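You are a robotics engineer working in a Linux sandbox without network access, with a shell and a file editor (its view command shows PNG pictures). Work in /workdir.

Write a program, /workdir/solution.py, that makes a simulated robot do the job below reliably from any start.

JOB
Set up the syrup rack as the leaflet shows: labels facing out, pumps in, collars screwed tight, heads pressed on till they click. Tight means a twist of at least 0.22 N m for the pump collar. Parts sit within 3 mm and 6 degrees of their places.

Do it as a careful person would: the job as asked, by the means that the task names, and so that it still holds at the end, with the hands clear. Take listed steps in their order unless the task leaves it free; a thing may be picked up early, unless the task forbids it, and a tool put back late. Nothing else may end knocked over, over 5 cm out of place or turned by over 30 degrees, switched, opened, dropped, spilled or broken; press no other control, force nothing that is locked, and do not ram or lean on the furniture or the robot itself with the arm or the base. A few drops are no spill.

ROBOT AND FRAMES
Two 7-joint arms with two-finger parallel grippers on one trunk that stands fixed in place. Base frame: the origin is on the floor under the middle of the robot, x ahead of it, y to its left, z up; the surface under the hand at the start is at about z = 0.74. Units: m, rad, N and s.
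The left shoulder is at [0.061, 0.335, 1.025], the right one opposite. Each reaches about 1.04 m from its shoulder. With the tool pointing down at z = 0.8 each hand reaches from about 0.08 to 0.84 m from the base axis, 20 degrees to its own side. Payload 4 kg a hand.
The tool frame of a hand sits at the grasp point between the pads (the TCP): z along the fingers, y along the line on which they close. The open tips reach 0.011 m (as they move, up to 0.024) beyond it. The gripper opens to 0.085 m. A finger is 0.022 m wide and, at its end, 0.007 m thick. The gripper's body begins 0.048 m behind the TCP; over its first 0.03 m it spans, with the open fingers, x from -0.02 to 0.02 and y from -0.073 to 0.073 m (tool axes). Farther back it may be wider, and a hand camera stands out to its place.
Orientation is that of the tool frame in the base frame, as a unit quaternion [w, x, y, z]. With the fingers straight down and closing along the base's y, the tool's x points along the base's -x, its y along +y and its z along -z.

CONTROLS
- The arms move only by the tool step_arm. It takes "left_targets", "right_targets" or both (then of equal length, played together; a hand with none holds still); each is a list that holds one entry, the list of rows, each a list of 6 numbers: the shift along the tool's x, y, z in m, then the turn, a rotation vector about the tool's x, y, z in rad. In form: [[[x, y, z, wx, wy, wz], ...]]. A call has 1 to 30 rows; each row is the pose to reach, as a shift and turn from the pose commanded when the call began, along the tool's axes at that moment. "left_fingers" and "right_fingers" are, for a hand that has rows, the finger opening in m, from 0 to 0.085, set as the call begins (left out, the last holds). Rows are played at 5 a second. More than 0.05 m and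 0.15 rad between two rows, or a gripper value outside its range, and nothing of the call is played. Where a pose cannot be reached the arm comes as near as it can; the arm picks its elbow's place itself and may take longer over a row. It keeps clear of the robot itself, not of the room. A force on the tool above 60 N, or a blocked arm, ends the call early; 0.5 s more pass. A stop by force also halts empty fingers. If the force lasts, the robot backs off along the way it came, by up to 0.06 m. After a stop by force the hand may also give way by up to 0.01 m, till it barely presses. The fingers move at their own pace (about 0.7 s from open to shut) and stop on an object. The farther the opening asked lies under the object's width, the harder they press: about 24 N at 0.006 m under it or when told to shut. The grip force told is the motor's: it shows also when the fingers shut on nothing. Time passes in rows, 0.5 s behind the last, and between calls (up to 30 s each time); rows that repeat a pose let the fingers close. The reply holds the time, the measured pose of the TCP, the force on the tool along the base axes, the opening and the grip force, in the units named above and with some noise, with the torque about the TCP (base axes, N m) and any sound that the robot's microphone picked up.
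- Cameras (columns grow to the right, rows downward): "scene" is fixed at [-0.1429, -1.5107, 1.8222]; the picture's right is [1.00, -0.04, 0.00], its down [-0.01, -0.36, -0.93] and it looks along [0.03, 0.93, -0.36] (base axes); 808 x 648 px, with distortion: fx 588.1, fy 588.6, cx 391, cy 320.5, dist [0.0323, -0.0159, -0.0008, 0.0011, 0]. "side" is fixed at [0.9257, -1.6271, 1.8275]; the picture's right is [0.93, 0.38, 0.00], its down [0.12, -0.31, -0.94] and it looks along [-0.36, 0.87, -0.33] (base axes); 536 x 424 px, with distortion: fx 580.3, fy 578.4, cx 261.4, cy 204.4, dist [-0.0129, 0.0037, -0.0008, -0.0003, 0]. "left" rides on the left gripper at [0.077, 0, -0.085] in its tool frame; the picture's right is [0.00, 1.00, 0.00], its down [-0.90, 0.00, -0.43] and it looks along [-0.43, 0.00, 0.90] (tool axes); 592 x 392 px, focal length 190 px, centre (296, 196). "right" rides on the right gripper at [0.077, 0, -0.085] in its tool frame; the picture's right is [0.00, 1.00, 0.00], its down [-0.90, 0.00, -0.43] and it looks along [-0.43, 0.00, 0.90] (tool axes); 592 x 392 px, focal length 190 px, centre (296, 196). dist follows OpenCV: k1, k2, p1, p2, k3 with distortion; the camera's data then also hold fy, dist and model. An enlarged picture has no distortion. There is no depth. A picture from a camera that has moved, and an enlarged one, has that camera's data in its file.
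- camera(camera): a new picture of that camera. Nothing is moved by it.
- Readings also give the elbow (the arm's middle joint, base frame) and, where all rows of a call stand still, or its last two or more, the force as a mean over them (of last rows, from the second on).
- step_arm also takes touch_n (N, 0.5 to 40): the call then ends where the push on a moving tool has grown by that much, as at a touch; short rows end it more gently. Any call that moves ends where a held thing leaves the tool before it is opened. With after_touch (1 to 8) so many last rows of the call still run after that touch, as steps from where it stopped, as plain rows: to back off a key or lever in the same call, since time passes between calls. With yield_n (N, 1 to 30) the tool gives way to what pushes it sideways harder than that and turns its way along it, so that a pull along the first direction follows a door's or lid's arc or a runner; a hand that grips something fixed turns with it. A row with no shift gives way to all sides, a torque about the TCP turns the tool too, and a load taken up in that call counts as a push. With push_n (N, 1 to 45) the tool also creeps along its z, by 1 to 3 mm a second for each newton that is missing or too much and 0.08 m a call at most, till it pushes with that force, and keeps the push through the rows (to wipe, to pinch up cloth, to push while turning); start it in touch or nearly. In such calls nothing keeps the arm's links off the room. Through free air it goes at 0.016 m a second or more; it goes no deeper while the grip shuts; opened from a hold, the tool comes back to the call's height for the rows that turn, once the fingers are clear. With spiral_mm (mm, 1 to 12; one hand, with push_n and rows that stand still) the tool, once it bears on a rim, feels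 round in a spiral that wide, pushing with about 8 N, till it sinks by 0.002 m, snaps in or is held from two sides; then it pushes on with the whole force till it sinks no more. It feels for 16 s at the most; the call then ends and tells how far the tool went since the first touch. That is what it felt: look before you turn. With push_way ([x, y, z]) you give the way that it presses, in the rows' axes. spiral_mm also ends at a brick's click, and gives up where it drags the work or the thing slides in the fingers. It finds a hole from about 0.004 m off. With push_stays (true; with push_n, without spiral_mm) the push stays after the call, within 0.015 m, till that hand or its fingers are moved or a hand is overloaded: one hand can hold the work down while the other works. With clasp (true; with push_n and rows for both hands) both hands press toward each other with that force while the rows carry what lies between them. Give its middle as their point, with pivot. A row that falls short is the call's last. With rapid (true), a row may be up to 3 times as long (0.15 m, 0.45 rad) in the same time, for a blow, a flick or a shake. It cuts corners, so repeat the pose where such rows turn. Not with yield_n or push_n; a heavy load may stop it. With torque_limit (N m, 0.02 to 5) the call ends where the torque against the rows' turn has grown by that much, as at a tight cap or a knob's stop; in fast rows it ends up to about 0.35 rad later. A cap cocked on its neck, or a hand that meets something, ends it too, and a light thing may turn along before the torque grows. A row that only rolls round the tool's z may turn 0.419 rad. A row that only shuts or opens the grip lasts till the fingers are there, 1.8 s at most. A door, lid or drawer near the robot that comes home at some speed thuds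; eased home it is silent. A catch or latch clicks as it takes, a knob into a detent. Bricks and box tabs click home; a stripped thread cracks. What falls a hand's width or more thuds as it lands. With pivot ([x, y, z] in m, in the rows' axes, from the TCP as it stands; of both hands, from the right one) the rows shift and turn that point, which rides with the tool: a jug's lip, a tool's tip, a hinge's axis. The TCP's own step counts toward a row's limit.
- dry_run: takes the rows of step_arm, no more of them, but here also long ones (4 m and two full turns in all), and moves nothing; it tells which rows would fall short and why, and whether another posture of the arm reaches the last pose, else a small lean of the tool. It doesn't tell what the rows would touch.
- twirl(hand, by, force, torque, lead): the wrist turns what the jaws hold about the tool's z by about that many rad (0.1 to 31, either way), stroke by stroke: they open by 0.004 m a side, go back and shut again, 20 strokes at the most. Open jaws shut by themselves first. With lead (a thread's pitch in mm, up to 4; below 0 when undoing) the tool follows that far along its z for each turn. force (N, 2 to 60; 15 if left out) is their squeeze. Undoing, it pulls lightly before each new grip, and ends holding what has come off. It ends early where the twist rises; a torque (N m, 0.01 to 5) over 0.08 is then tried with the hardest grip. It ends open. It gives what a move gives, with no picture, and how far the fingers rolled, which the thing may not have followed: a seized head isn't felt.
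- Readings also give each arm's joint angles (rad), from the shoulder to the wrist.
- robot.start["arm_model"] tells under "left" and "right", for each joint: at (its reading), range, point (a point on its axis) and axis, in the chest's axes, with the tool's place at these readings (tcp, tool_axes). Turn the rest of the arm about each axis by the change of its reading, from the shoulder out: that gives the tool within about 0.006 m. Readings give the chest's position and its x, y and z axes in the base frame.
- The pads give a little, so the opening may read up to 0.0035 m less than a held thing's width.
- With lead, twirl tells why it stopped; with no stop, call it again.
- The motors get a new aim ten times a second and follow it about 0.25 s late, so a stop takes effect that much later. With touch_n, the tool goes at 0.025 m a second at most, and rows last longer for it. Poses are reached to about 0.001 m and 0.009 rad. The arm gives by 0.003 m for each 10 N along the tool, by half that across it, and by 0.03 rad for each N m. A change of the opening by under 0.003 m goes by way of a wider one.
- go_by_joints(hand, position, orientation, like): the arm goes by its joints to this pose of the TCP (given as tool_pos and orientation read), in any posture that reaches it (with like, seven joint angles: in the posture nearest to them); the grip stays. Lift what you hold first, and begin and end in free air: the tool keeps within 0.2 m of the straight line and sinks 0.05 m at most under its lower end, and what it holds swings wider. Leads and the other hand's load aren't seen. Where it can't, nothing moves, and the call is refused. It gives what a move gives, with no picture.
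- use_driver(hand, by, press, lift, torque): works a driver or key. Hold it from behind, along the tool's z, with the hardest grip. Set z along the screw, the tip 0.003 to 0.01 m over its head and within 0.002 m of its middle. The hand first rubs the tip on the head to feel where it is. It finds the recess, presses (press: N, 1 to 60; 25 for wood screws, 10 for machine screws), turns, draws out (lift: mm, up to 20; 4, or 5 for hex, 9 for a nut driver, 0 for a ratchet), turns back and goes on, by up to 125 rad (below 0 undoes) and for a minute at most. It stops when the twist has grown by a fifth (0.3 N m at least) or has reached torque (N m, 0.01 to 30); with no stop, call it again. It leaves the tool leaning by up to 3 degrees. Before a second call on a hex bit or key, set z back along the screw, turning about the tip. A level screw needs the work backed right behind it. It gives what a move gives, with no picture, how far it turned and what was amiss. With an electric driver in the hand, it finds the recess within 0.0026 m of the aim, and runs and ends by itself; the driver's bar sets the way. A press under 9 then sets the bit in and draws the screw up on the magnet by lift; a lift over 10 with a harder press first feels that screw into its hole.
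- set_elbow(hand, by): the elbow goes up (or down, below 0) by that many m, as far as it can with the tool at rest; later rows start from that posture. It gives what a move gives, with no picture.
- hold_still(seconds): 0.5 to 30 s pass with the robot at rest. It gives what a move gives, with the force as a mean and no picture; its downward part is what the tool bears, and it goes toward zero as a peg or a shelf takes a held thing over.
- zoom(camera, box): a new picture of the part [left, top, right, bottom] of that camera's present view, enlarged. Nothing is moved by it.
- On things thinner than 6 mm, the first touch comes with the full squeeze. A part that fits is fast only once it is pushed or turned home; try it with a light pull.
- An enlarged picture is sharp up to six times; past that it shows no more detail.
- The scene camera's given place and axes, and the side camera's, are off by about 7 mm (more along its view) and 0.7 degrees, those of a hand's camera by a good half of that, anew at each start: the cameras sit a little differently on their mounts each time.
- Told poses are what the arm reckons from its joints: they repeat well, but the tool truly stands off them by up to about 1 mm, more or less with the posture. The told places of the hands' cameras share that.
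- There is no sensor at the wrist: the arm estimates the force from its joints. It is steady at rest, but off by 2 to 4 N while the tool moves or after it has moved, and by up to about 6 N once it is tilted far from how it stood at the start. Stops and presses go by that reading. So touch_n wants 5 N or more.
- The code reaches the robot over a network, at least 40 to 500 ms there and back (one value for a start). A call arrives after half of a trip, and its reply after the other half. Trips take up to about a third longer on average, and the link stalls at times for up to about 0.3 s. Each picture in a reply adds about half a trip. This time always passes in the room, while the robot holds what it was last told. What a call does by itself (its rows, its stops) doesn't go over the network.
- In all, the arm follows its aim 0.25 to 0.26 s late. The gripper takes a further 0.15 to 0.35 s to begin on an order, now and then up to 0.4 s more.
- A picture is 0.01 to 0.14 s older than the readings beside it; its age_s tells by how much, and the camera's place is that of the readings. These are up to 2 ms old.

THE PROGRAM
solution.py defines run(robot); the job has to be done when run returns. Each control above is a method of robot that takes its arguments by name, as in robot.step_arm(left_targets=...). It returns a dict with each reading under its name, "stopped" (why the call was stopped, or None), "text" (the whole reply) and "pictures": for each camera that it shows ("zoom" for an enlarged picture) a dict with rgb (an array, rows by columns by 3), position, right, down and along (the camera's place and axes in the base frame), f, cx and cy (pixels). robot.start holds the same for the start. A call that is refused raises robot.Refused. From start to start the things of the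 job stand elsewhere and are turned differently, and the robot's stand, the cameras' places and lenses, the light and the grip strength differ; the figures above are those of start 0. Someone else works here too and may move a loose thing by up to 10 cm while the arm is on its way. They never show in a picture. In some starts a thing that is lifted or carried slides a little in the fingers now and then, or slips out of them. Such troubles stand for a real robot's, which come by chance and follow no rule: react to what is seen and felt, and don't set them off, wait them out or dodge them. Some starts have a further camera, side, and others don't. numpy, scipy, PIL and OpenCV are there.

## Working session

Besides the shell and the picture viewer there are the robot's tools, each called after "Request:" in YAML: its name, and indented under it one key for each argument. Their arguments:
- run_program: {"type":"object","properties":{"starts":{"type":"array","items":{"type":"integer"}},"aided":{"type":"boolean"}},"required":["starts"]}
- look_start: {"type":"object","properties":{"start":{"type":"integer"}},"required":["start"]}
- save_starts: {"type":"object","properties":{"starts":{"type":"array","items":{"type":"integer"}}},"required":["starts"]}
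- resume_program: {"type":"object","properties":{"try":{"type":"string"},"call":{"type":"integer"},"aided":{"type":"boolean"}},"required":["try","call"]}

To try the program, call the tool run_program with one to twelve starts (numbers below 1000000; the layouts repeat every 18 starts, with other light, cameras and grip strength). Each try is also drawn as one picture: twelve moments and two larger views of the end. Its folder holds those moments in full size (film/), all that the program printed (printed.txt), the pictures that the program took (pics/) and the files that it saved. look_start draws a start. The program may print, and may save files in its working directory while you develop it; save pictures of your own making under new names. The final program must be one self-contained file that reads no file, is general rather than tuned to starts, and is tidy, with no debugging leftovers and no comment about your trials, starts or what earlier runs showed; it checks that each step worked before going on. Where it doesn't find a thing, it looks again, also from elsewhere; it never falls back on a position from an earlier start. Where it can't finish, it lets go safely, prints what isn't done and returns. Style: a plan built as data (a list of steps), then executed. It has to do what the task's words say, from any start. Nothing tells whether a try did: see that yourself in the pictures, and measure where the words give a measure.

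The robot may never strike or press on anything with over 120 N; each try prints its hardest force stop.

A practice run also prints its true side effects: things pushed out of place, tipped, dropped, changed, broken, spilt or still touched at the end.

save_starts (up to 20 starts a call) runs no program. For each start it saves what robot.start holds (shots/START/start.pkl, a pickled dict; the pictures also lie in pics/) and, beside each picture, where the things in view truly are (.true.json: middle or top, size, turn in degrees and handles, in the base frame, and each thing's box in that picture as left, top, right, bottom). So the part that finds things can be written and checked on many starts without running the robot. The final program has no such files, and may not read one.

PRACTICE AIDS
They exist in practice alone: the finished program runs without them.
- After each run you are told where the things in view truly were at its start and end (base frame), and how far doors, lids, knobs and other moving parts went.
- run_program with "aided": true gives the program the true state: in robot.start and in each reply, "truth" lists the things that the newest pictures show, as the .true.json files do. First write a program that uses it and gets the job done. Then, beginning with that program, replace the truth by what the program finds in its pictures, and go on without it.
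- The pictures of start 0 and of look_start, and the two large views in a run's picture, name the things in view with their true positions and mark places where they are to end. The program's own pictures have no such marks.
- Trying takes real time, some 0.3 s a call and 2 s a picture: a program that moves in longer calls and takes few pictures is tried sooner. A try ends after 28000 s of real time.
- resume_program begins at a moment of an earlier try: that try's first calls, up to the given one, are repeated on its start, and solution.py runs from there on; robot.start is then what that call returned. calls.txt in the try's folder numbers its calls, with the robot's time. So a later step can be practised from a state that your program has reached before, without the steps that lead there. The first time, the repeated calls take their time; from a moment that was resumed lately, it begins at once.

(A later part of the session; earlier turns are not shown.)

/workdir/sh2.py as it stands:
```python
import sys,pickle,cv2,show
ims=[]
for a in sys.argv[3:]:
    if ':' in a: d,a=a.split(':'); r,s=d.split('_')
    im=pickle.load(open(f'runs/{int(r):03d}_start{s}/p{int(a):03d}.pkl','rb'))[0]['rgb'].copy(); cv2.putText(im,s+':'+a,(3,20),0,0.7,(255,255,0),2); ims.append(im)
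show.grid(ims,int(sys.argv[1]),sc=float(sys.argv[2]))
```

Request:
run_program:
  starts: [108,109,110,111,112,113,114,115,116,129,135,153]

```text
start 108: the program ran to its end; ended at 1072 s after 676 calls; force stops 0; side effects: none; picture: runs/024_start108/film.png
truly, at the start (base frame, m): caramel bottle middle [0.713, 0.585, 0.806], turned -175.0 degrees; pump stem middle [0.66, -0.115, 0.83], turned -90.0 degrees; caramel tag middle [0.535, 0.141, 0.763], turned -90.0 degrees; banana bottle middle [0.859, 0.468, 0.806], turned 149.0 degrees; pump stem middle [0.66, -0.175, 0.83], turned -90.0 degrees; banana tag middle [0.535, 0.297, 0.763], turned -90.0 degrees; cherry bottle middle [0.398, 0.319, 0.806], turned -97.0 degrees; pump stem middle [0.73, -0.115, 0.83], turned -90.0 degrees; cherry tag middle [0.535, 0.063, 0.763], turned -90.0 degrees; mint bottle middle [0.488, 0.454, 0.806], turned 166.0 degrees; pump stem middle [0.73, -0.175, 0.83], turned -90.0 degrees; mint tag middle [0.535, 0.219, 0.763], turned -90.0 degrees; pump collar middle [0.837, 0.39, 0.749], turned -109.0 degrees; pump head middle [0.652, 0.389, 0.752], turned 173.0 degrees; pump collar middle [0.715, 0.483, 0.749], turned 175.0 degrees; pump head middle [0.588, 0.281, 0.752], turned -160.0 degrees
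truly, at the end (base frame, m): caramel bottle middle [0.758, 0.285, 0.812], turned -91.0 degrees; pump stem middle [0.758, 0.105, 0.841], turned -93.0 degrees; caramel tag middle [0.698, 0.285, 0.781], turned -90.0 degrees; banana bottle middle [0.758, 0.195, 0.812], turned -90.0 degrees; pump stem middle [0.757, 0.014, 0.841], turned -94.0 degrees; banana tag middle [0.698, 0.195, 0.781], turned -90.0 degrees; cherry bottle middle [0.758, 0.104, 0.812], turned -90.0 degrees; pump stem middle [0.757, 0.285, 0.841], turned -91.0 degrees; cherry tag middle [0.698, 0.105, 0.781], turned -90.0 degrees; mint bottle middle [0.758, 0.014, 0.812], turned -90.0 degrees; pump stem middle [0.758, 0.195, 0.841], turned -92.0 degrees; mint tag middle [0.698, 0.015, 0.781], turned -90.0 degrees; pump collar middle [0.758, 0.285, 0.875], turned -132.0 degrees; pump head middle [0.743, 0.014, 0.925], turned -90.0 degrees; pump collar middle [0.758, 0.195, 0.875], turned 151.0 degrees; pump head middle [0.744, 0.105, 0.925], turned -90.0 degrees
head of the mint syrup: the head is askew
The rack is set up.

start 109: the program ran to its end; ended at 1241 s after 735 calls; force stops 0; side effects: none; picture: runs/024_start109/film.png
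truly, at the start (base frame, m): caramel bottle middle [0.698, 0.345, 0.806], turned 13.0 degrees; pump stem middle [0.66, -0.215, 0.83], turned -90.0 degrees; caramel tag middle [0.535, 0.041, 0.763], turned -90.0 degrees; banana bottle middle [0.553, 0.454, 0.806], turned -39.0 degrees; pump stem middle [0.66, -0.275, 0.83], turned -90.0 degrees; banana tag middle [0.535, 0.197, 0.763], turned -90.0 degrees; cherry bottle middle [0.695, 0.442, 0.806], turned -47.0 degrees; pump stem middle [0.73, -0.215, 0.83], turned -90.0 degrees; cherry tag middle [0.535, -0.037, 0.763], turned -90.0 degrees; mint bottle middle [0.444, 0.083, 0.806], turned -165.0 degrees; pump stem middle [0.73, -0.275, 0.83], turned -90.0 degrees; mint tag middle [0.535, 0.119, 0.763], turned -90.0 degrees; pump collar middle [0.58, 0.28, 0.749], turned 102.0 degrees; pump head middle [0.598, 0.149, 0.752], turned -179.0 degrees; pump collar middle [0.592, -0.092, 0.749], turned 173.0 degrees; pump head middle [0.843, -0.291, 0.752], turned 154.0 degrees
truly, at the end (base frame, m): caramel bottle middle [0.758, 0.185, 0.812], turned -91.0 degrees; pump stem middle [0.758, 0.186, 0.841], turned -91.0 degrees; caramel tag middle [0.698, 0.185, 0.781], turned -90.0 degrees; banana bottle middle [0.758, 0.095, 0.812], turned -91.0 degrees; pump stem middle [0.757, 0.006, 0.841], turned -93.0 degrees; banana tag middle [0.698, 0.095, 0.781], turned -90.0 degrees; cherry bottle middle [0.758, 0.005, 0.812], turned -91.0 degrees; pump stem middle [0.758, 0.096, 0.841], turned -83.0 degrees; cherry tag middle [0.698, 0.005, 0.781], turned -90.0 degrees; mint bottle middle [0.758, -0.084, 0.812], turned -90.0 degrees; pump stem middle [0.759, -0.085, 0.841], turned -84.0 degrees; mint tag middle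 [0.698, -0.084, 0.781], turned -90.0 degrees; pump collar middle [0.758, 0.005, 0.875], turned 56.0 degrees; pump head middle [0.743, 0.008, 0.925], turned -99.0 degrees; pump collar middle [0.758, 0.185, 0.875], turned -132.0 degrees; pump head middle [0.744, 0.186, 0.925], turned -90.0 degrees
bottle of the banana syrup: the bottle slipped out of the fingers
collar of the caramel syrup: the collar is not where it was seen
collar of the caramel syrup: the collar slipped straight down
collar of the caramel syrup: the collar is not where it was seen
The rack is set up.

start 110: the program ran to its end; ended at 1607 s after 800 calls; force stops 0; side effects: none; picture: runs/024_start110/film.png
truly, at the start (base frame, m): caramel bottle middle [0.401, 0.189, 0.806], turned -82.0 degrees; pump stem middle [0.61, -0.265, 0.83], turned -90.0 degrees; caramel tag middle [0.485, -0.009, 0.763], turned -90.0 degrees; banana bottle middle [0.743, 0.46, 0.806], turned -10.0 degrees; pump stem middle [0.61, -0.325, 0.83], turned -90.0 degrees; banana tag middle [0.485, 0.147, 0.763], turned -90.0 degrees; cherry bottle middle [0.829, 0.316, 0.806], turned 94.0 degrees; pump stem middle [0.68, -0.265, 0.83], turned -90.0 degrees; cherry tag middle [0.485, -0.087, 0.763], turned -90.0 degrees; mint bottle middle [0.385, 0.33, 0.806], turned -18.0 degrees; pump stem middle [0.68, -0.325, 0.83], turned -90.0 degrees; mint tag middle [0.485, 0.069, 0.763], turned -90.0 degrees; pump collar middle [0.714, 0.322, 0.749], turned -171.0 degrees; pump head middle [0.587, -0.032, 0.752], turned 147.0 degrees; pump collar middle [0.552, 0.163, 0.749], turned 119.0 degrees; pump head middle [0.554, -0.115, 0.752], turned -33.0 degrees
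truly, at the end (base frame, m): caramel bottle middle [0.708, 0.135, 0.812], turned -91.0 degrees; pump stem middle [0.708, 0.046, 0.841], turned -93.0 degrees; caramel tag middle [0.648, 0.135, 0.781], turned -90.0 degrees; banana bottle middle [0.708, 0.045, 0.812], turned -90.0 degrees; pump stem middle [0.707, -0.045, 0.841], turned -90.0 degrees; banana tag middle [0.648, 0.046, 0.781], turned 90.0 degrees; cherry bottle middle [0.708, -0.045, 0.812], turned -91.0 degrees; pump stem middle [0.708, 0.134, 0.841], turned -92.0 degrees; cherry tag middle [0.648, -0.045, 0.781], turned -90.0 degrees; mint bottle middle [0.708, -0.134, 0.812], turned -91.0 degrees; pump stem middle [0.708, -0.134, 0.841], turned -92.0 degrees; mint tag middle [0.648, -0.135, 0.781], turned -90.0 degrees; pump collar middle [0.708, 0.135, 0.875], turned 165.0 degrees; pump head middle [0.693, -0.045, 0.925], turned -90.0 degrees; pump collar middle [0.708, 0.045, 0.875], turned 107.0 degrees; pump head middle [0.694, 0.046, 0.925], turned -91.0 degrees
bottle of the cherry syrup: the bottle slipped straight down
bottle of the cherry syrup: the bottle is not where it was seen
bottle of the cherry syrup: the bottle is not where it was seen
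collar of the caramel syrup: the collar slipped out of the fingers
tag of the banana syrup: the tag slipped straight down
tag of the banana syrup: the tag is not where it was seen
tag of the banana syrup: the tag slipped straight down
tag of the banana syrup: the tag is not where it was seen
The rack is set up.

start 111: the program ran to its end; ended at 1162 s after 747 calls; force stops 0; side effects: none; picture: runs/024_start111/film.png
truly, at the start (base frame, m): caramel bottle middle [0.598, 0.271, 0.806], turned -148.0 degrees; pump stem middle [0.66, -0.215, 0.83], turned -90.0 degrees; caramel tag middle [0.535, 0.041, 0.763], turned -90.0 degrees; banana bottle middle [0.954, 0.352, 0.806], turned -61.0 degrees; pump stem middle [0.66, -0.275, 0.83], turned -90.0 degrees; banana tag middle [0.535, 0.197, 0.763], turned -90.0 degrees; cherry bottle middle [0.717, 0.461, 0.806], turned 126.0 degrees; pump stem middle [0.73, -0.215, 0.83], turned -90.0 degrees; cherry tag middle [0.535, -0.037, 0.763], turned -90.0 degrees; mint bottle middle [0.649, 0.162, 0.806], turned -111.0 degrees; pump stem middle [0.73, -0.275, 0.83], turned -90.0 degrees; mint tag middle [0.535, 0.119, 0.763], turned -90.0 degrees; pump collar middle [0.747, 0.307, 0.749], turned 130.0 degrees; pump head middle [0.566, -0.284, 0.752], turned 81.0 degrees; pump collar middle [0.586, 0.384, 0.749], turned 126.0 degrees; pump head middle [0.445, 0.002, 0.752], turned 176.0 degrees
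truly, at the end (base frame, m): caramel bottle middle [0.758, 0.185, 0.812], turned -91.0 degrees; pump stem middle [0.758, 0.185, 0.841], turned -90.0 degrees; caramel tag middle [0.698, 0.185, 0.781], turned -90.0 degrees; banana bottle middle [0.758, 0.094, 0.812], turned -90.0 degrees; pump stem middle [0.758, 0.005, 0.841], turned -94.0 degrees; banana tag middle [0.698, 0.095, 0.781], turned -90.0 degrees; cherry bottle middle [0.758, 0.005, 0.812], turned -91.0 degrees; pump stem middle [0.759, 0.095, 0.841], turned -81.0 degrees; cherry tag middle [0.698, 0.005, 0.781], turned -90.0 degrees; mint bottle middle [0.758, -0.085, 0.812], turned -91.0 degrees; pump stem middle [0.758, -0.085, 0.841], turned -93.0 degrees; mint tag middle [0.698, -0.085, 0.781], turned -90.0 degrees; pump collar middle [0.758, 0.185, 0.875], turned 113.0 degrees; pump head middle [0.744, -0.085, 0.925], turned -91.0 degrees; pump collar middle [0.758, 0.005, 0.875], turned 79.0 degrees; pump head middle [0.744, 0.005, 0.926], turned -90.0 degrees
head of the mint syrup: the head is blocked
The rack is set up.

start 112: the program ran to its end; ended at 1183 s after 715 calls; force stops 0; side effects: none; picture: runs/024_start112/film.png
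truly, at the start (base frame, m): caramel bottle middle [0.726, 0.345, 0.806], turned 62.0 degrees; pump stem middle [0.66, -0.265, 0.83], turned -90.0 degrees; caramel tag middle [0.535, -0.009, 0.763], turned -90.0 degrees; banana bottle middle [0.818, 0.261, 0.806], turned -85.0 degrees; pump stem middle [0.66, -0.325, 0.83], turned -90.0 degrees; banana tag middle [0.535, 0.147, 0.763], turned -90.0 degrees; cherry bottle middle [0.496, 0.314, 0.806], turned 156.0 degrees; pump stem middle [0.73, -0.265, 0.83], turned -90.0 degrees; cherry tag middle [0.535, -0.087, 0.763], turned -90.0 degrees; mint bottle middle [0.466, 0.226, 0.806], turned 102.0 degrees; pump stem middle [0.73, -0.325, 0.83], turned -90.0 degrees; mint tag middle [0.535, 0.069, 0.763], turned -90.0 degrees; pump collar middle [0.605, 0.003, 0.749], turned 0.0 degrees; pump head middle [0.626, -0.138, 0.752], turned 78.0 degrees; pump collar middle [0.475, -0.052, 0.749], turned -165.0 degrees; pump head middle [0.582, -0.208, 0.752], turned -76.0 degrees
truly, at the end (base frame, m): caramel bottle middle [0.758, 0.135, 0.812], turned -91.0 degrees; pump stem middle [0.758, -0.044, 0.841], turned -82.0 degrees; caramel tag middle [0.698, 0.136, 0.781], turned -90.0 degrees; banana bottle middle [0.758, 0.045, 0.812], turned -91.0 degrees; pump stem middle [0.758, -0.136, 0.841], turned -93.0 degrees; banana tag middle [0.698, 0.046, 0.781], turned -90.0 degrees; cherry bottle middle [0.758, -0.044, 0.812], turned -90.0 degrees; pump stem middle [0.758, 0.046, 0.841], turned -92.0 degrees; cherry tag middle [0.698, -0.045, 0.781], turned -90.0 degrees; mint bottle middle [0.758, -0.135, 0.812], turned -91.0 degrees; pump stem middle [0.759, 0.135, 0.841], turned -92.0 degrees; mint tag middle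 [0.698, -0.134, 0.781], turned -90.0 degrees; pump collar middle [0.758, 0.135, 0.875], turned -21.0 degrees; pump head middle [0.744, -0.044, 0.925], turned -90.0 degrees; pump collar middle [0.758, -0.135, 0.875], turned -176.0 degrees; pump head middle [0.744, 0.135, 0.925], turned -90.0 degrees
bottle of the mint syrup: the bottle slipped out of the fingers
The rack is set up.

start 113: the program ran to its end; ended at 1069 s after 682 calls; force stops 0; side effects: none; picture: runs/024_start113/film.png
truly, at the start (base frame, m): caramel bottle middle [0.683, 0.403, 0.806], turned 43.0 degrees; pump stem middle [0.61, -0.215, 0.83], turned -90.0 degrees; caramel tag middle [0.485, 0.041, 0.763], turned -90.0 degrees; banana bottle middle [0.462, 0.46, 0.806], turned -47.0 degrees; pump stem middle [0.61, -0.275, 0.83], turned -90.0 degrees; banana tag middle [0.485, 0.197, 0.763], turned -90.0 degrees; cherry bottle middle [0.508, 0.36, 0.806], turned 27.0 degrees; pump stem middle [0.68, -0.215, 0.83], turned -90.0 degrees; cherry tag middle [0.485, -0.037, 0.763], turned -90.0 degrees; mint bottle middle [0.754, 0.314, 0.806], turned -25.0 degrees; pump stem middle [0.68, -0.275, 0.83], turned -90.0 degrees; mint tag middle [0.485, 0.119, 0.763], turned -90.0 degrees; pump collar middle [0.409, 0.187, 0.749], turned 81.0 degrees; pump head middle [0.564, 0.025, 0.752], turned 178.0 degrees; pump collar middle [0.537, 0.12, 0.749], turned -157.0 degrees; pump head middle [0.427, 0.117, 0.752], turned -7.0 degrees
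truly, at the end (base frame, m): caramel bottle middle [0.708, 0.185, 0.812], turned -90.0 degrees; pump stem middle [0.709, 0.185, 0.841], turned -94.0 degrees; caramel tag middle [0.648, 0.185, 0.781], turned -90.0 degrees; banana bottle middle [0.708, 0.095, 0.812], turned -90.0 degrees; pump stem middle [0.709, 0.005, 0.841], turned -92.0 degrees; banana tag middle [0.648, 0.095, 0.781], turned -90.0 degrees; cherry bottle middle [0.708, 0.005, 0.812], turned -90.0 degrees; pump stem middle [0.709, 0.095, 0.841], turned -92.0 degrees; cherry tag middle [0.648, 0.005, 0.781], turned -90.0 degrees; mint bottle middle [0.708, -0.085, 0.812], turned -90.0 degrees; pump stem middle [0.708, -0.085, 0.841], turned -90.0 degrees; mint tag middle [0.648, -0.085, 0.781], turned -90.0 degrees; pump collar middle [0.708, -0.085, 0.875], turned -100.0 degrees; pump head middle [0.695, 0.185, 0.926], turned -90.0 degrees; pump collar middle [0.708, 0.005, 0.875], turned -161.0 degrees; pump head middle [0.695, 0.095, 0.926], turned -91.0 degrees
collar of the mint syrup: the collar slipped straight down
collar of the mint syrup: the collar is not where it was seen
The rack is set up.

start 114: the program ran to its end; ended at 981 s after 648 calls; force stops 0; side effects: none; picture: runs/024_start114/film.png
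truly, at the start (base frame, m): caramel bottle middle [0.585, 0.409, 0.806], turned -175.0 degrees; pump stem middle [0.66, -0.115, 0.83], turned -90.0 degrees; caramel tag middle [0.535, 0.141, 0.763], turned -90.0 degrees; banana bottle middle [0.702, 0.455, 0.806], turned -53.0 degrees; pump stem middle [0.66, -0.175, 0.83], turned -90.0 degrees; banana tag middle [0.535, 0.297, 0.763], turned -90.0 degrees; cherry bottle middle [0.423, 0.257, 0.806], turned 88.0 degrees; pump stem middle [0.73, -0.115, 0.83], turned -90.0 degrees; cherry tag middle [0.535, 0.063, 0.763], turned -90.0 degrees; mint bottle middle [0.821, 0.52, 0.806], turned 110.0 degrees; pump stem middle [0.73, -0.175, 0.83], turned -90.0 degrees; mint tag middle [0.535, 0.219, 0.763], turned -90.0 degrees; pump collar middle [0.791, 0.397, 0.749], turned -134.0 degrees; pump head middle [0.578, -0.039, 0.752], turned 58.0 degrees; pump collar middle [0.49, -0.047, 0.749], turned -39.0 degrees; pump head middle [0.878, -0.146, 0.752], turned 51.0 degrees
truly, at the end (base frame, m): caramel bottle middle [0.758, 0.285, 0.812], turned -91.0 degrees; pump stem middle [0.757, 0.105, 0.841], turned -91.0 degrees; caramel tag middle [0.698, 0.285, 0.781], turned -90.0 degrees; banana bottle middle [0.758, 0.195, 0.812], turned -91.0 degrees; pump stem middle [0.758, 0.015, 0.841], turned -90.0 degrees; banana tag middle [0.698, 0.195, 0.781], turned -90.0 degrees; cherry bottle middle [0.758, 0.106, 0.812], turned -90.0 degrees; pump stem middle [0.757, 0.285, 0.841], turned -92.0 degrees; cherry tag middle [0.698, 0.105, 0.781], turned -90.0 degrees; mint bottle middle [0.758, 0.015, 0.812], turned -90.0 degrees; pump stem middle [0.758, 0.194, 0.841], turned -91.0 degrees; mint tag middle [0.698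, 0.015, 0.781], turned -90.0 degrees; pump collar middle [0.758, 0.285, 0.875], turned -155.0 degrees; pump head middle [0.743, 0.105, 0.925], turned -89.0 degrees; pump collar middle [0.758, 0.106, 0.875], turned -79.0 degrees; pump head middle [0.743, 0.015, 0.925], turned -89.0 degrees
collar of the mint syrup: the collar is not where it was seen
The rack is set up.

start 115: the program ran to its end; ended at 1346 s after 805 calls; force stops 0; side effects: none; picture: runs/024_start115/film.png
truly, at the start (base frame, m): caramel bottle middle [0.404, 0.102, 0.806], turned -109.0 degrees; pump stem middle [0.66, -0.265, 0.83], turned -90.0 degrees; caramel tag middle [0.535, -0.009, 0.763], turned -90.0 degrees; banana bottle middle [0.548, 0.329, 0.806], turned 104.0 degrees; pump stem middle [0.66, -0.325, 0.83], turned -90.0 degrees; banana tag middle [0.535, 0.147, 0.763], turned -90.0 degrees; cherry bottle middle [0.61, 0.089, 0.806], turned -55.0 degrees; pump stem middle [0.73, -0.265, 0.83], turned -90.0 degrees; cherry tag middle [0.535, -0.087, 0.763], turned -90.0 degrees; mint bottle middle [0.657, 0.249, 0.806], turned 141.0 degrees; pump stem middle [0.73, -0.325, 0.83], turned -90.0 degrees; mint tag middle [0.535, 0.069, 0.763], turned -90.0 degrees; pump collar middle [0.824, 0.375, 0.749], turned -60.0 degrees; pump head middle [0.608, -0.014, 0.752], turned 57.0 degrees; pump collar middle [0.424, -0.083, 0.749], turned 99.0 degrees; pump head middle [0.39, -0.255, 0.752], turned 152.0 degrees
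truly, at the end (base frame, m): caramel bottle middle [0.758, 0.135, 0.812], turned -91.0 degrees; pump stem middle [0.758, 0.136, 0.841], turned -90.0 degrees; caramel tag middle [0.698, 0.135, 0.781], turned -90.0 degrees; banana bottle middle [0.758, 0.045, 0.812], turned -91.0 degrees; pump stem middle [0.758, -0.044, 0.841], turned -92.0 degrees; banana tag middle [0.698, 0.045, 0.781], turned -90.0 degrees; cherry bottle middle [0.758, -0.044, 0.812], turned -91.0 degrees; pump stem middle [0.731, -0.268, 0.859], turned -55.0 degrees; cherry tag middle [0.698, -0.045, 0.781], turned -90.0 degrees; mint bottle middle [0.758, -0.135, 0.813], turned -90.0 degrees; pump stem middle [0.758, 0.046, 0.841], turned -94.0 degrees; mint tag middle [0.698, -0.135, 0.781], turned -90.0 degrees; pump collar middle [0.758, 0.135, 0.875], turned -78.0 degrees; pump head middle [0.743, -0.044, 0.925], turned -90.0 degrees; pump collar middle [0.758, 0.045, 0.875], turned 51.0 degrees; pump head middle [0.743, 0.045, 0.925], turned -90.0 degrees
stem of the cherry syrup: the stem slipped straight down
stem of the cherry syrup: the stem is not where it was seen
Not done: stem of the mint syrup, collar of the mint syrup, head of the mint syrup

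start 116: the program ran to its end; ended at 1015 s after 638 calls; force stops 0; side effects: none; picture: runs/024_start116/film.png
truly, at the start (base frame, m): caramel bottle middle [0.311, -0.017, 0.806], turned -67.0 degrees; pump stem middle [0.61, -0.415, 0.83], turned -90.0 degrees; caramel tag middle [0.485, -0.159, 0.763], turned -90.0 degrees; banana bottle middle [0.707, 0.147, 0.806], turned 171.0 degrees; pump stem middle [0.61, -0.475, 0.83], turned -90.0 degrees; banana tag middle [0.485, -0.003, 0.763], turned -90.0 degrees; cherry bottle middle [0.425, 0.245, 0.806], turned 135.0 degrees; pump stem middle [0.68, -0.415, 0.83], turned -90.0 degrees; cherry tag middle [0.485, -0.237, 0.763], turned -90.0 degrees; mint bottle middle [0.621, 0.16, 0.806], turned 177.0 degrees; pump stem middle [0.68, -0.475, 0.83], turned -90.0 degrees; mint tag middle [0.485, -0.081, 0.763], turned -90.0 degrees; pump collar middle [0.808, 0.289, 0.749], turned 18.0 degrees; pump head middle [0.427, -0.31, 0.752], turned -73.0 degrees; pump collar middle [0.705, 0.335, 0.749], turned -121.0 degrees; pump head middle [0.553, -0.103, 0.752], turned 7.0 degrees
truly, at the end (base frame, m): caramel bottle middle [0.708, -0.015, 0.812], turned -91.0 degrees; pump stem middle [0.707, -0.105, 0.841], turned -91.0 degrees; caramel tag middle [0.648, -0.015, 0.781], turned -89.0 degrees; banana bottle middle [0.708, -0.105, 0.812], turned -91.0 degrees; pump stem middle [0.707, -0.284, 0.841], turned -89.0 degrees; banana tag middle [0.648, -0.105, 0.781], turned -90.0 degrees; cherry bottle middle [0.708, -0.195, 0.812], turned -90.0 degrees; pump stem middle [0.709, -0.015, 0.841], turned -94.0 degrees; cherry tag middle [0.648, -0.195, 0.781], turned -90.0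 degrees; mint bottle middle [0.708, -0.284, 0.812], turned -90.0 degrees; pump stem middle [0.708, -0.194, 0.841], turned -91.0 degrees; mint tag middle [0.648, -0.285, 0.781], turned -90.0 degrees; pump collar middle [0.708, -0.015, 0.875], turned -20.0 degrees; pump head middle [0.694, -0.015, 0.925], turned -90.0 degrees; pump collar middle [0.708, -0.284, 0.875], turned -150.0 degrees; pump head middle [0.694, -0.194, 0.925], turned -90.0 degrees
The rack is set up.

start 129: the program ran to its end; ended at 1171 s after 684 calls; force stops 0; side effects: none; picture: runs/024_start129/film.png
truly, at the start (base frame, m): caramel bottle middle [0.598, 0.271, 0.806], turned -148.0 degrees; pump stem middle [0.66, -0.215, 0.83], turned -90.0 degrees; caramel tag middle [0.535, 0.041, 0.763], turned -90.0 degrees; banana bottle middle [0.954, 0.352, 0.806], turned -61.0 degrees; pump stem middle [0.66, -0.275, 0.83], turned -90.0 degrees; banana tag middle [0.535, 0.197, 0.763], turned -90.0 degrees; cherry bottle middle [0.717, 0.461, 0.806], turned 126.0 degrees; pump stem middle [0.73, -0.215, 0.83], turned -90.0 degrees; cherry tag middle [0.535, -0.037, 0.763], turned -90.0 degrees; mint bottle middle [0.649, 0.162, 0.806], turned -111.0 degrees; pump stem middle [0.73, -0.275, 0.83], turned -90.0 degrees; mint tag middle [0.535, 0.119, 0.763], turned -90.0 degrees; pump collar middle [0.747, 0.307, 0.749], turned 130.0 degrees; pump head middle [0.566, -0.284, 0.752], turned 81.0 degrees; pump collar middle [0.586, 0.384, 0.749], turned 126.0 degrees; pump head middle [0.445, 0.002, 0.752], turned 176.0 degrees
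truly, at the end (base frame, m): caramel bottle middle [0.758, 0.185, 0.812], turned -90.0 degrees; pump stem middle [0.758, 0.185, 0.841], turned -90.0 degrees; caramel tag middle [0.698, 0.185, 0.781], turned -90.0 degrees; banana bottle middle [0.758, 0.096, 0.812], turned -90.0 degrees; pump stem middle [0.758, -0.086, 0.841], turned -102.0 degrees; banana tag middle [0.698, 0.095, 0.781], turned -90.0 degrees; cherry bottle middle [0.758, 0.006, 0.812], turned -90.0 degrees; pump stem middle [0.757, 0.005, 0.841], turned -89.0 degrees; cherry tag middle [0.698, 0.005, 0.781], turned -90.0 degrees; mint bottle middle [0.758, -0.085, 0.812], turned -90.0 degrees; pump stem middle [0.758, 0.096, 0.841], turned -91.0 degrees; mint tag middle [0.698, -0.085, 0.781], turned -90.0 degrees; pump collar middle [0.758, 0.185, 0.875], turned 114.0 degrees; pump head middle [0.744, -0.086, 0.925], turned -91.0 degrees; pump collar middle [0.758, 0.006, 0.875], turned 108.0 degrees; pump head middle [0.743, 0.005, 0.925], turned -89.0 degrees
head of the caramel syrup: the head is askew
The rack is set up.

start 135: the program ran to its end; ended at 1096 s after 690 calls; force stops 0; side effects: none; picture: runs/024_start135/film.png
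truly, at the start (base frame, m): caramel bottle middle [0.642, 0.359, 0.806], turned 164.0 degrees; pump stem middle [0.66, -0.265, 0.83], turned -90.0 degrees; caramel tag middle [0.535, -0.009, 0.763], turned -90.0 degrees; banana bottle middle [0.739, 0.436, 0.806], turned -121.0 degrees; pump stem middle [0.66, -0.325, 0.83], turned -90.0 degrees; banana tag middle [0.535, 0.147, 0.763], turned -90.0 degrees; cherry bottle middle [0.723, 0.276, 0.806], turned 47.0 degrees; pump stem middle [0.73, -0.265, 0.83], turned -90.0 degrees; cherry tag middle [0.535, -0.087, 0.763], turned -90.0 degrees; mint bottle middle [0.482, 0.241, 0.806], turned 174.0 degrees; pump stem middle [0.73, -0.325, 0.83], turned -90.0 degrees; mint tag middle [0.535, 0.069, 0.763], turned -90.0 degrees; pump collar middle [0.814, 0.314, 0.749], turned 52.0 degrees; pump head middle [0.662, -0.071, 0.752], turned -10.0 degrees; pump collar middle [0.433, -0.023, 0.749], turned -24.0 degrees; pump head middle [0.628, 0.012, 0.752], turned 163.0 degrees
truly, at the end (base frame, m): caramel bottle middle [0.758, 0.135, 0.812], turned -91.0 degrees; pump stem middle [0.758, 0.135, 0.841], turned -92.0 degrees; caramel tag middle [0.698, 0.135, 0.781], turned -90.0 degrees; banana bottle middle [0.758, 0.044, 0.812], turned -90.0 degrees; pump stem middle [0.757, -0.135, 0.841], turned -92.0 degrees; banana tag middle [0.698, 0.045, 0.781], turned -90.0 degrees; cherry bottle middle [0.758, -0.045, 0.812], turned -91.0 degrees; pump stem middle [0.758, -0.044, 0.841], turned -92.0 degrees; cherry tag middle [0.698, -0.045, 0.781], turned -90.0 degrees; mint bottle middle [0.758, -0.135, 0.812], turned -91.0 degrees; pump stem middle [0.759, 0.045, 0.841], turned -92.0 degrees; mint tag middle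 [0.698, -0.135, 0.781], turned -90.0 degrees; pump collar middle [0.758, 0.135, 0.875], turned 29.0 degrees; pump head middle [0.744, -0.044, 0.925], turned -90.0 degrees; pump collar middle [0.758, -0.135, 0.875], turned -47.0 degrees; pump head middle [0.744, 0.045, 0.925], turned -90.0 degrees
The rack is set up.

start 153: the program ran to its end; ended at 1219 s after 748 calls; force stops 0; side effects: none; picture: runs/024_start153/film.png
truly, at the start (base frame, m): caramel bottle middle [0.642, 0.359, 0.806], turned 164.0 degrees; pump stem middle [0.66, -0.265, 0.83], turned -90.0 degrees; caramel tag middle [0.535, -0.009, 0.763], turned -90.0 degrees; banana bottle middle [0.739, 0.436, 0.806], turned -121.0 degrees; pump stem middle [0.66, -0.325, 0.83], turned -90.0 degrees; banana tag middle [0.535, 0.147, 0.763], turned -90.0 degrees; cherry bottle middle [0.723, 0.276, 0.806], turned 47.0 degrees; pump stem middle [0.73, -0.265, 0.83], turned -90.0 degrees; cherry tag middle [0.535, -0.087, 0.763], turned -90.0 degrees; mint bottle middle [0.482, 0.241, 0.806], turned 174.0 degrees; pump stem middle [0.73, -0.325, 0.83], turned -90.0 degrees; mint tag middle [0.535, 0.069, 0.763], turned -90.0 degrees; pump collar middle [0.814, 0.314, 0.749], turned 52.0 degrees; pump head middle [0.662, -0.071, 0.752], turned -10.0 degrees; pump collar middle [0.433, -0.022, 0.749], turned -24.0 degrees; pump head middle [0.628, 0.013, 0.752], turned 163.0 degrees
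truly, at the end (base frame, m): caramel bottle middle [0.758, 0.135, 0.812], turned -90.0 degrees; pump stem middle [0.759, 0.136, 0.841], turned -93.0 degrees; caramel tag middle [0.698, 0.136, 0.781], turned -90.0 degrees; banana bottle middle [0.758, 0.045, 0.812], turned -90.0 degrees; pump stem middle [0.758, -0.135, 0.841], turned -91.0 degrees; banana tag middle [0.698, 0.045, 0.781], turned -90.0 degrees; cherry bottle middle [0.758, -0.045, 0.812], turned -90.0 degrees; pump stem middle [0.758, -0.045, 0.841], turned -91.0 degrees; cherry tag middle [0.698, -0.045, 0.781], turned -90.0 degrees; mint bottle middle [0.758, -0.135, 0.812], turned -90.0 degrees; pump stem middle [0.759, 0.045, 0.841], turned -98.0 degrees; mint tag middle [0.698, -0.134, 0.781], turned -90.0 degrees; pump collar middle [0.758, 0.135, 0.875], turned 31.0 degrees; pump head middle [0.744, -0.135, 0.925], turned -89.0 degrees; pump collar middle [0.758, -0.135, 0.875], turned -134.0 degrees; pump head middle [0.745, 0.045, 0.925], turned -90.0 degrees
collar of the mint syrup: the collar was not gripped
head of the mint syrup: the head is blocked
The rack is set up.
```

```bash
cd /workdir; sed -n '/STEP 14 /,/STEP 16 /p' runs/024_start109/log.txt | sed -E 's/ T\[[^]]*\]//; s/ q\[[^]]*\]//; s/push_way=\[[^]]*\]//; s/ t=[0-9./]* step//; s/, /,/g' | cut -c1-170 | tail -42
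```

```text
    measure_load None head 0.75 [-1.2,0.7,-1.1,0.0,-0.2,-0.0]
601 zoom left 4.7
    remeasure True stem 1.00 [0.3,1.5,0.0,-0.0,0.0,-0.0]
602 L=3 | [0.7503,0.0069,0.9653] F[-1.6,1.0,0.3] g0.0293/24.7
603 L=2 | [0.7506,0.0057,0.9641] F[-2.6,0.7,0.6] g0.0293/24.8
604 L=2 | [0.7515,0.0069,0.9653] F[-1.0,-0.7,1.8] g0.0293/24.5
605 touch_n=8 L=4 | [0.7513,0.006,0.9486] F[-3.3,1.6,7.1] g0.0293/24.9
606 push_n=21  L=8 | [0.7532,0.006,0.9431] F[-4.6,1.3,22.0] g0.0293/24.4 heard: snap
607 L=1 Lfingers=0.041 | [0.7533,0.006,0.9418] F[-0.4,0.8,1.5] g0.0411/0.1
608 L=3 | [0.7515,0.0062,0.9801] F[-1.9,1.2,1.1] g0.0411/0.0
609 L=3 | [0.7019,0.0067,0.981] F[-1.6,0.9,0.4] g0.0411/0.1
610 zoom left 3.6
    remeasure True head 0.76 [-0.8,0.3,-0.0,-0.0,-0.0,1.2] head 0.75 [-0.0,0.0,-0.0,0.0,-0.0,0.1] head 0.76 [-0.0,0.0,-0.0,0.0,-0.0,-0.1]
    STEP 15 head of the mint syrup call 610
    LEG head r cost 2.9 lean 30 take -69 put 30 
611 L=16 | [0.3585,0.5683,1.0974] F[-1.9,-0.1,-0.8] g0.0411/0.0
612 R=12 Rfingers=0.041 | [0.5791,-0.2218,0.8237] F[-1.5,-0.7,-0.7] g0.0407/0.0
613 zoom right 3.2
    remeasure True head 0.97 [0.1,-0.2,-0.0,0.0,0.0,0.0]
614 camera right 1.0
615 R=2 | [0.579,-0.2221,0.7992] F[-1.0,1.2,-1.5] g0.0407/0.1
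616 touch_n=12 R=5 | [0.5789,-0.2221,0.7692] F[-1.2,0.0,-0.1] g0.0407/0.1
617 R=1 Rfingers=0.0 | [0.5792,-0.222,0.7696] F[-1.3,-0.1,0.1] g0.0297/24.9
618 zoom right 2.7
    remeasure True head 0.97 [-0.4,0.2,-0.0,0.0,0.0,-0.4]
619 R=3 | [0.5788,-0.222,0.7994] F[-0.7,0.0,-1.9] g0.0297/24.5
620 R=21 | [0.7255,-0.1042,0.9668] F[-0.4,1.7,-0.2] g0.0297/24.7
621 zoom right 2.7
    measure_load None head 0.97 [0.7,0.7,-1.1,-0.2,0.3,-0.0]
622 zoom right 4.5
    remeasure True stem 1.00 [-0.4,-1.4,0.0,0.0,-0.0,0.0]
623 R=3 | [0.7519,-0.0877,0.9639] F[-0.9,1.6,0.1] g0.0297/25.2
624 R=2 | [0.7522,-0.0885,0.964] F[-0.9,1.4,0.3] g0.0297/24.6
625 R=2 | [0.753,-0.0881,0.9648] F[-1.7,1.7,0.1] g0.0297/25.2
626 touch_n=8 R=4 | [0.7529,-0.0885,0.9488] F[-2.7,1.5,6.7] g0.0297/24.9
627 push_n=21  R=8 | [0.7552,-0.0882,0.9428] F[-6.0,-2.6,20.5] g0.0297/25.1 heard: snap
628 R=1 Rfingers=0.041 | [0.756,-0.088,0.9419] F[-1.2,2.3,0.7] g0.0411/0.1
629 R=3 | [0.7543,-0.088,0.978] F[-2.0,1.5,0.4] g0.0411/0.1
630 R=3 | [0.7045,-0.0886,0.9781] F[-1.5,1.4,-1.2] g0.0411/0.0
631 zoom right 3.3
    remeasure True head 0.97 [0.0,0.5,-0.0,-0.0,-0.0,-0.4]
    STEP 16 tag of the caramel syrup call 631
```

```bash
cd /workdir && cat > ex.sh <<'E'
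#!/bin/bash
# ex.sh run from to [width]
sed -n "/$2/,/$3/p" runs/$1/log.txt | sed -E 's/ T\[[^]]*\]//; s/ q\[[^]]*\]//; s/push_way=\[[^]]*\]//; s/ t=[0-9./]* step//; s/, /,/g; s/-?0\.0([],])/0\1/g' | cut -c1-${4:-170}
E
chmod +x ex.sh; ./ex.sh 024_start109 "STEP 14 " "^600 "; python3 sh2.py 3 0.7 24_109:592 24_109:597 24_109:600 24_109:610 24_109:631 24_109:613
```

```text
    STEP 14 head of the cherry syrup call 590
    LEG head l cost 1.6 lean 30 take -89 put -0 
591 L=10 Lfingers=0.041 | [0.5946,0.1431,0.8162] F[-1.8,0.1,0.8] g0.0411/0.1
592 zoom left 3.3
    remeasure True head 0.97 [-0.2,-0.1,0,0,0,0.1]
593 camera left 1.0
594 L=2 | [0.5986,0.1414,0.7985] F[-1.9,-1.5,-0.6] g0.0411/0.0
595 touch_n=12 L=5 | [0.5982,0.1417,0.77] F[-2.8,-0.4,0.8] g0.0411/0.0
596 L=1 Lfingers=0.0 | [0.5981,0.1417,0.77] F[-3.0,-0.6,0.7] g0.0299/24.6
597 zoom left 3.0
    remeasure True head 0.95 [-0.9,0.1,0,0,0,-0.2]
598 L=3 | [0.5983,0.1421,0.7999] F[-2.2,0.4,0.8] g0.0299/24.5
599 L=15 | [0.7173,0.0038,0.9638] F[-1.9,-0.6,1.0] g0.0293/24.6
600 zoom left 3.0
```

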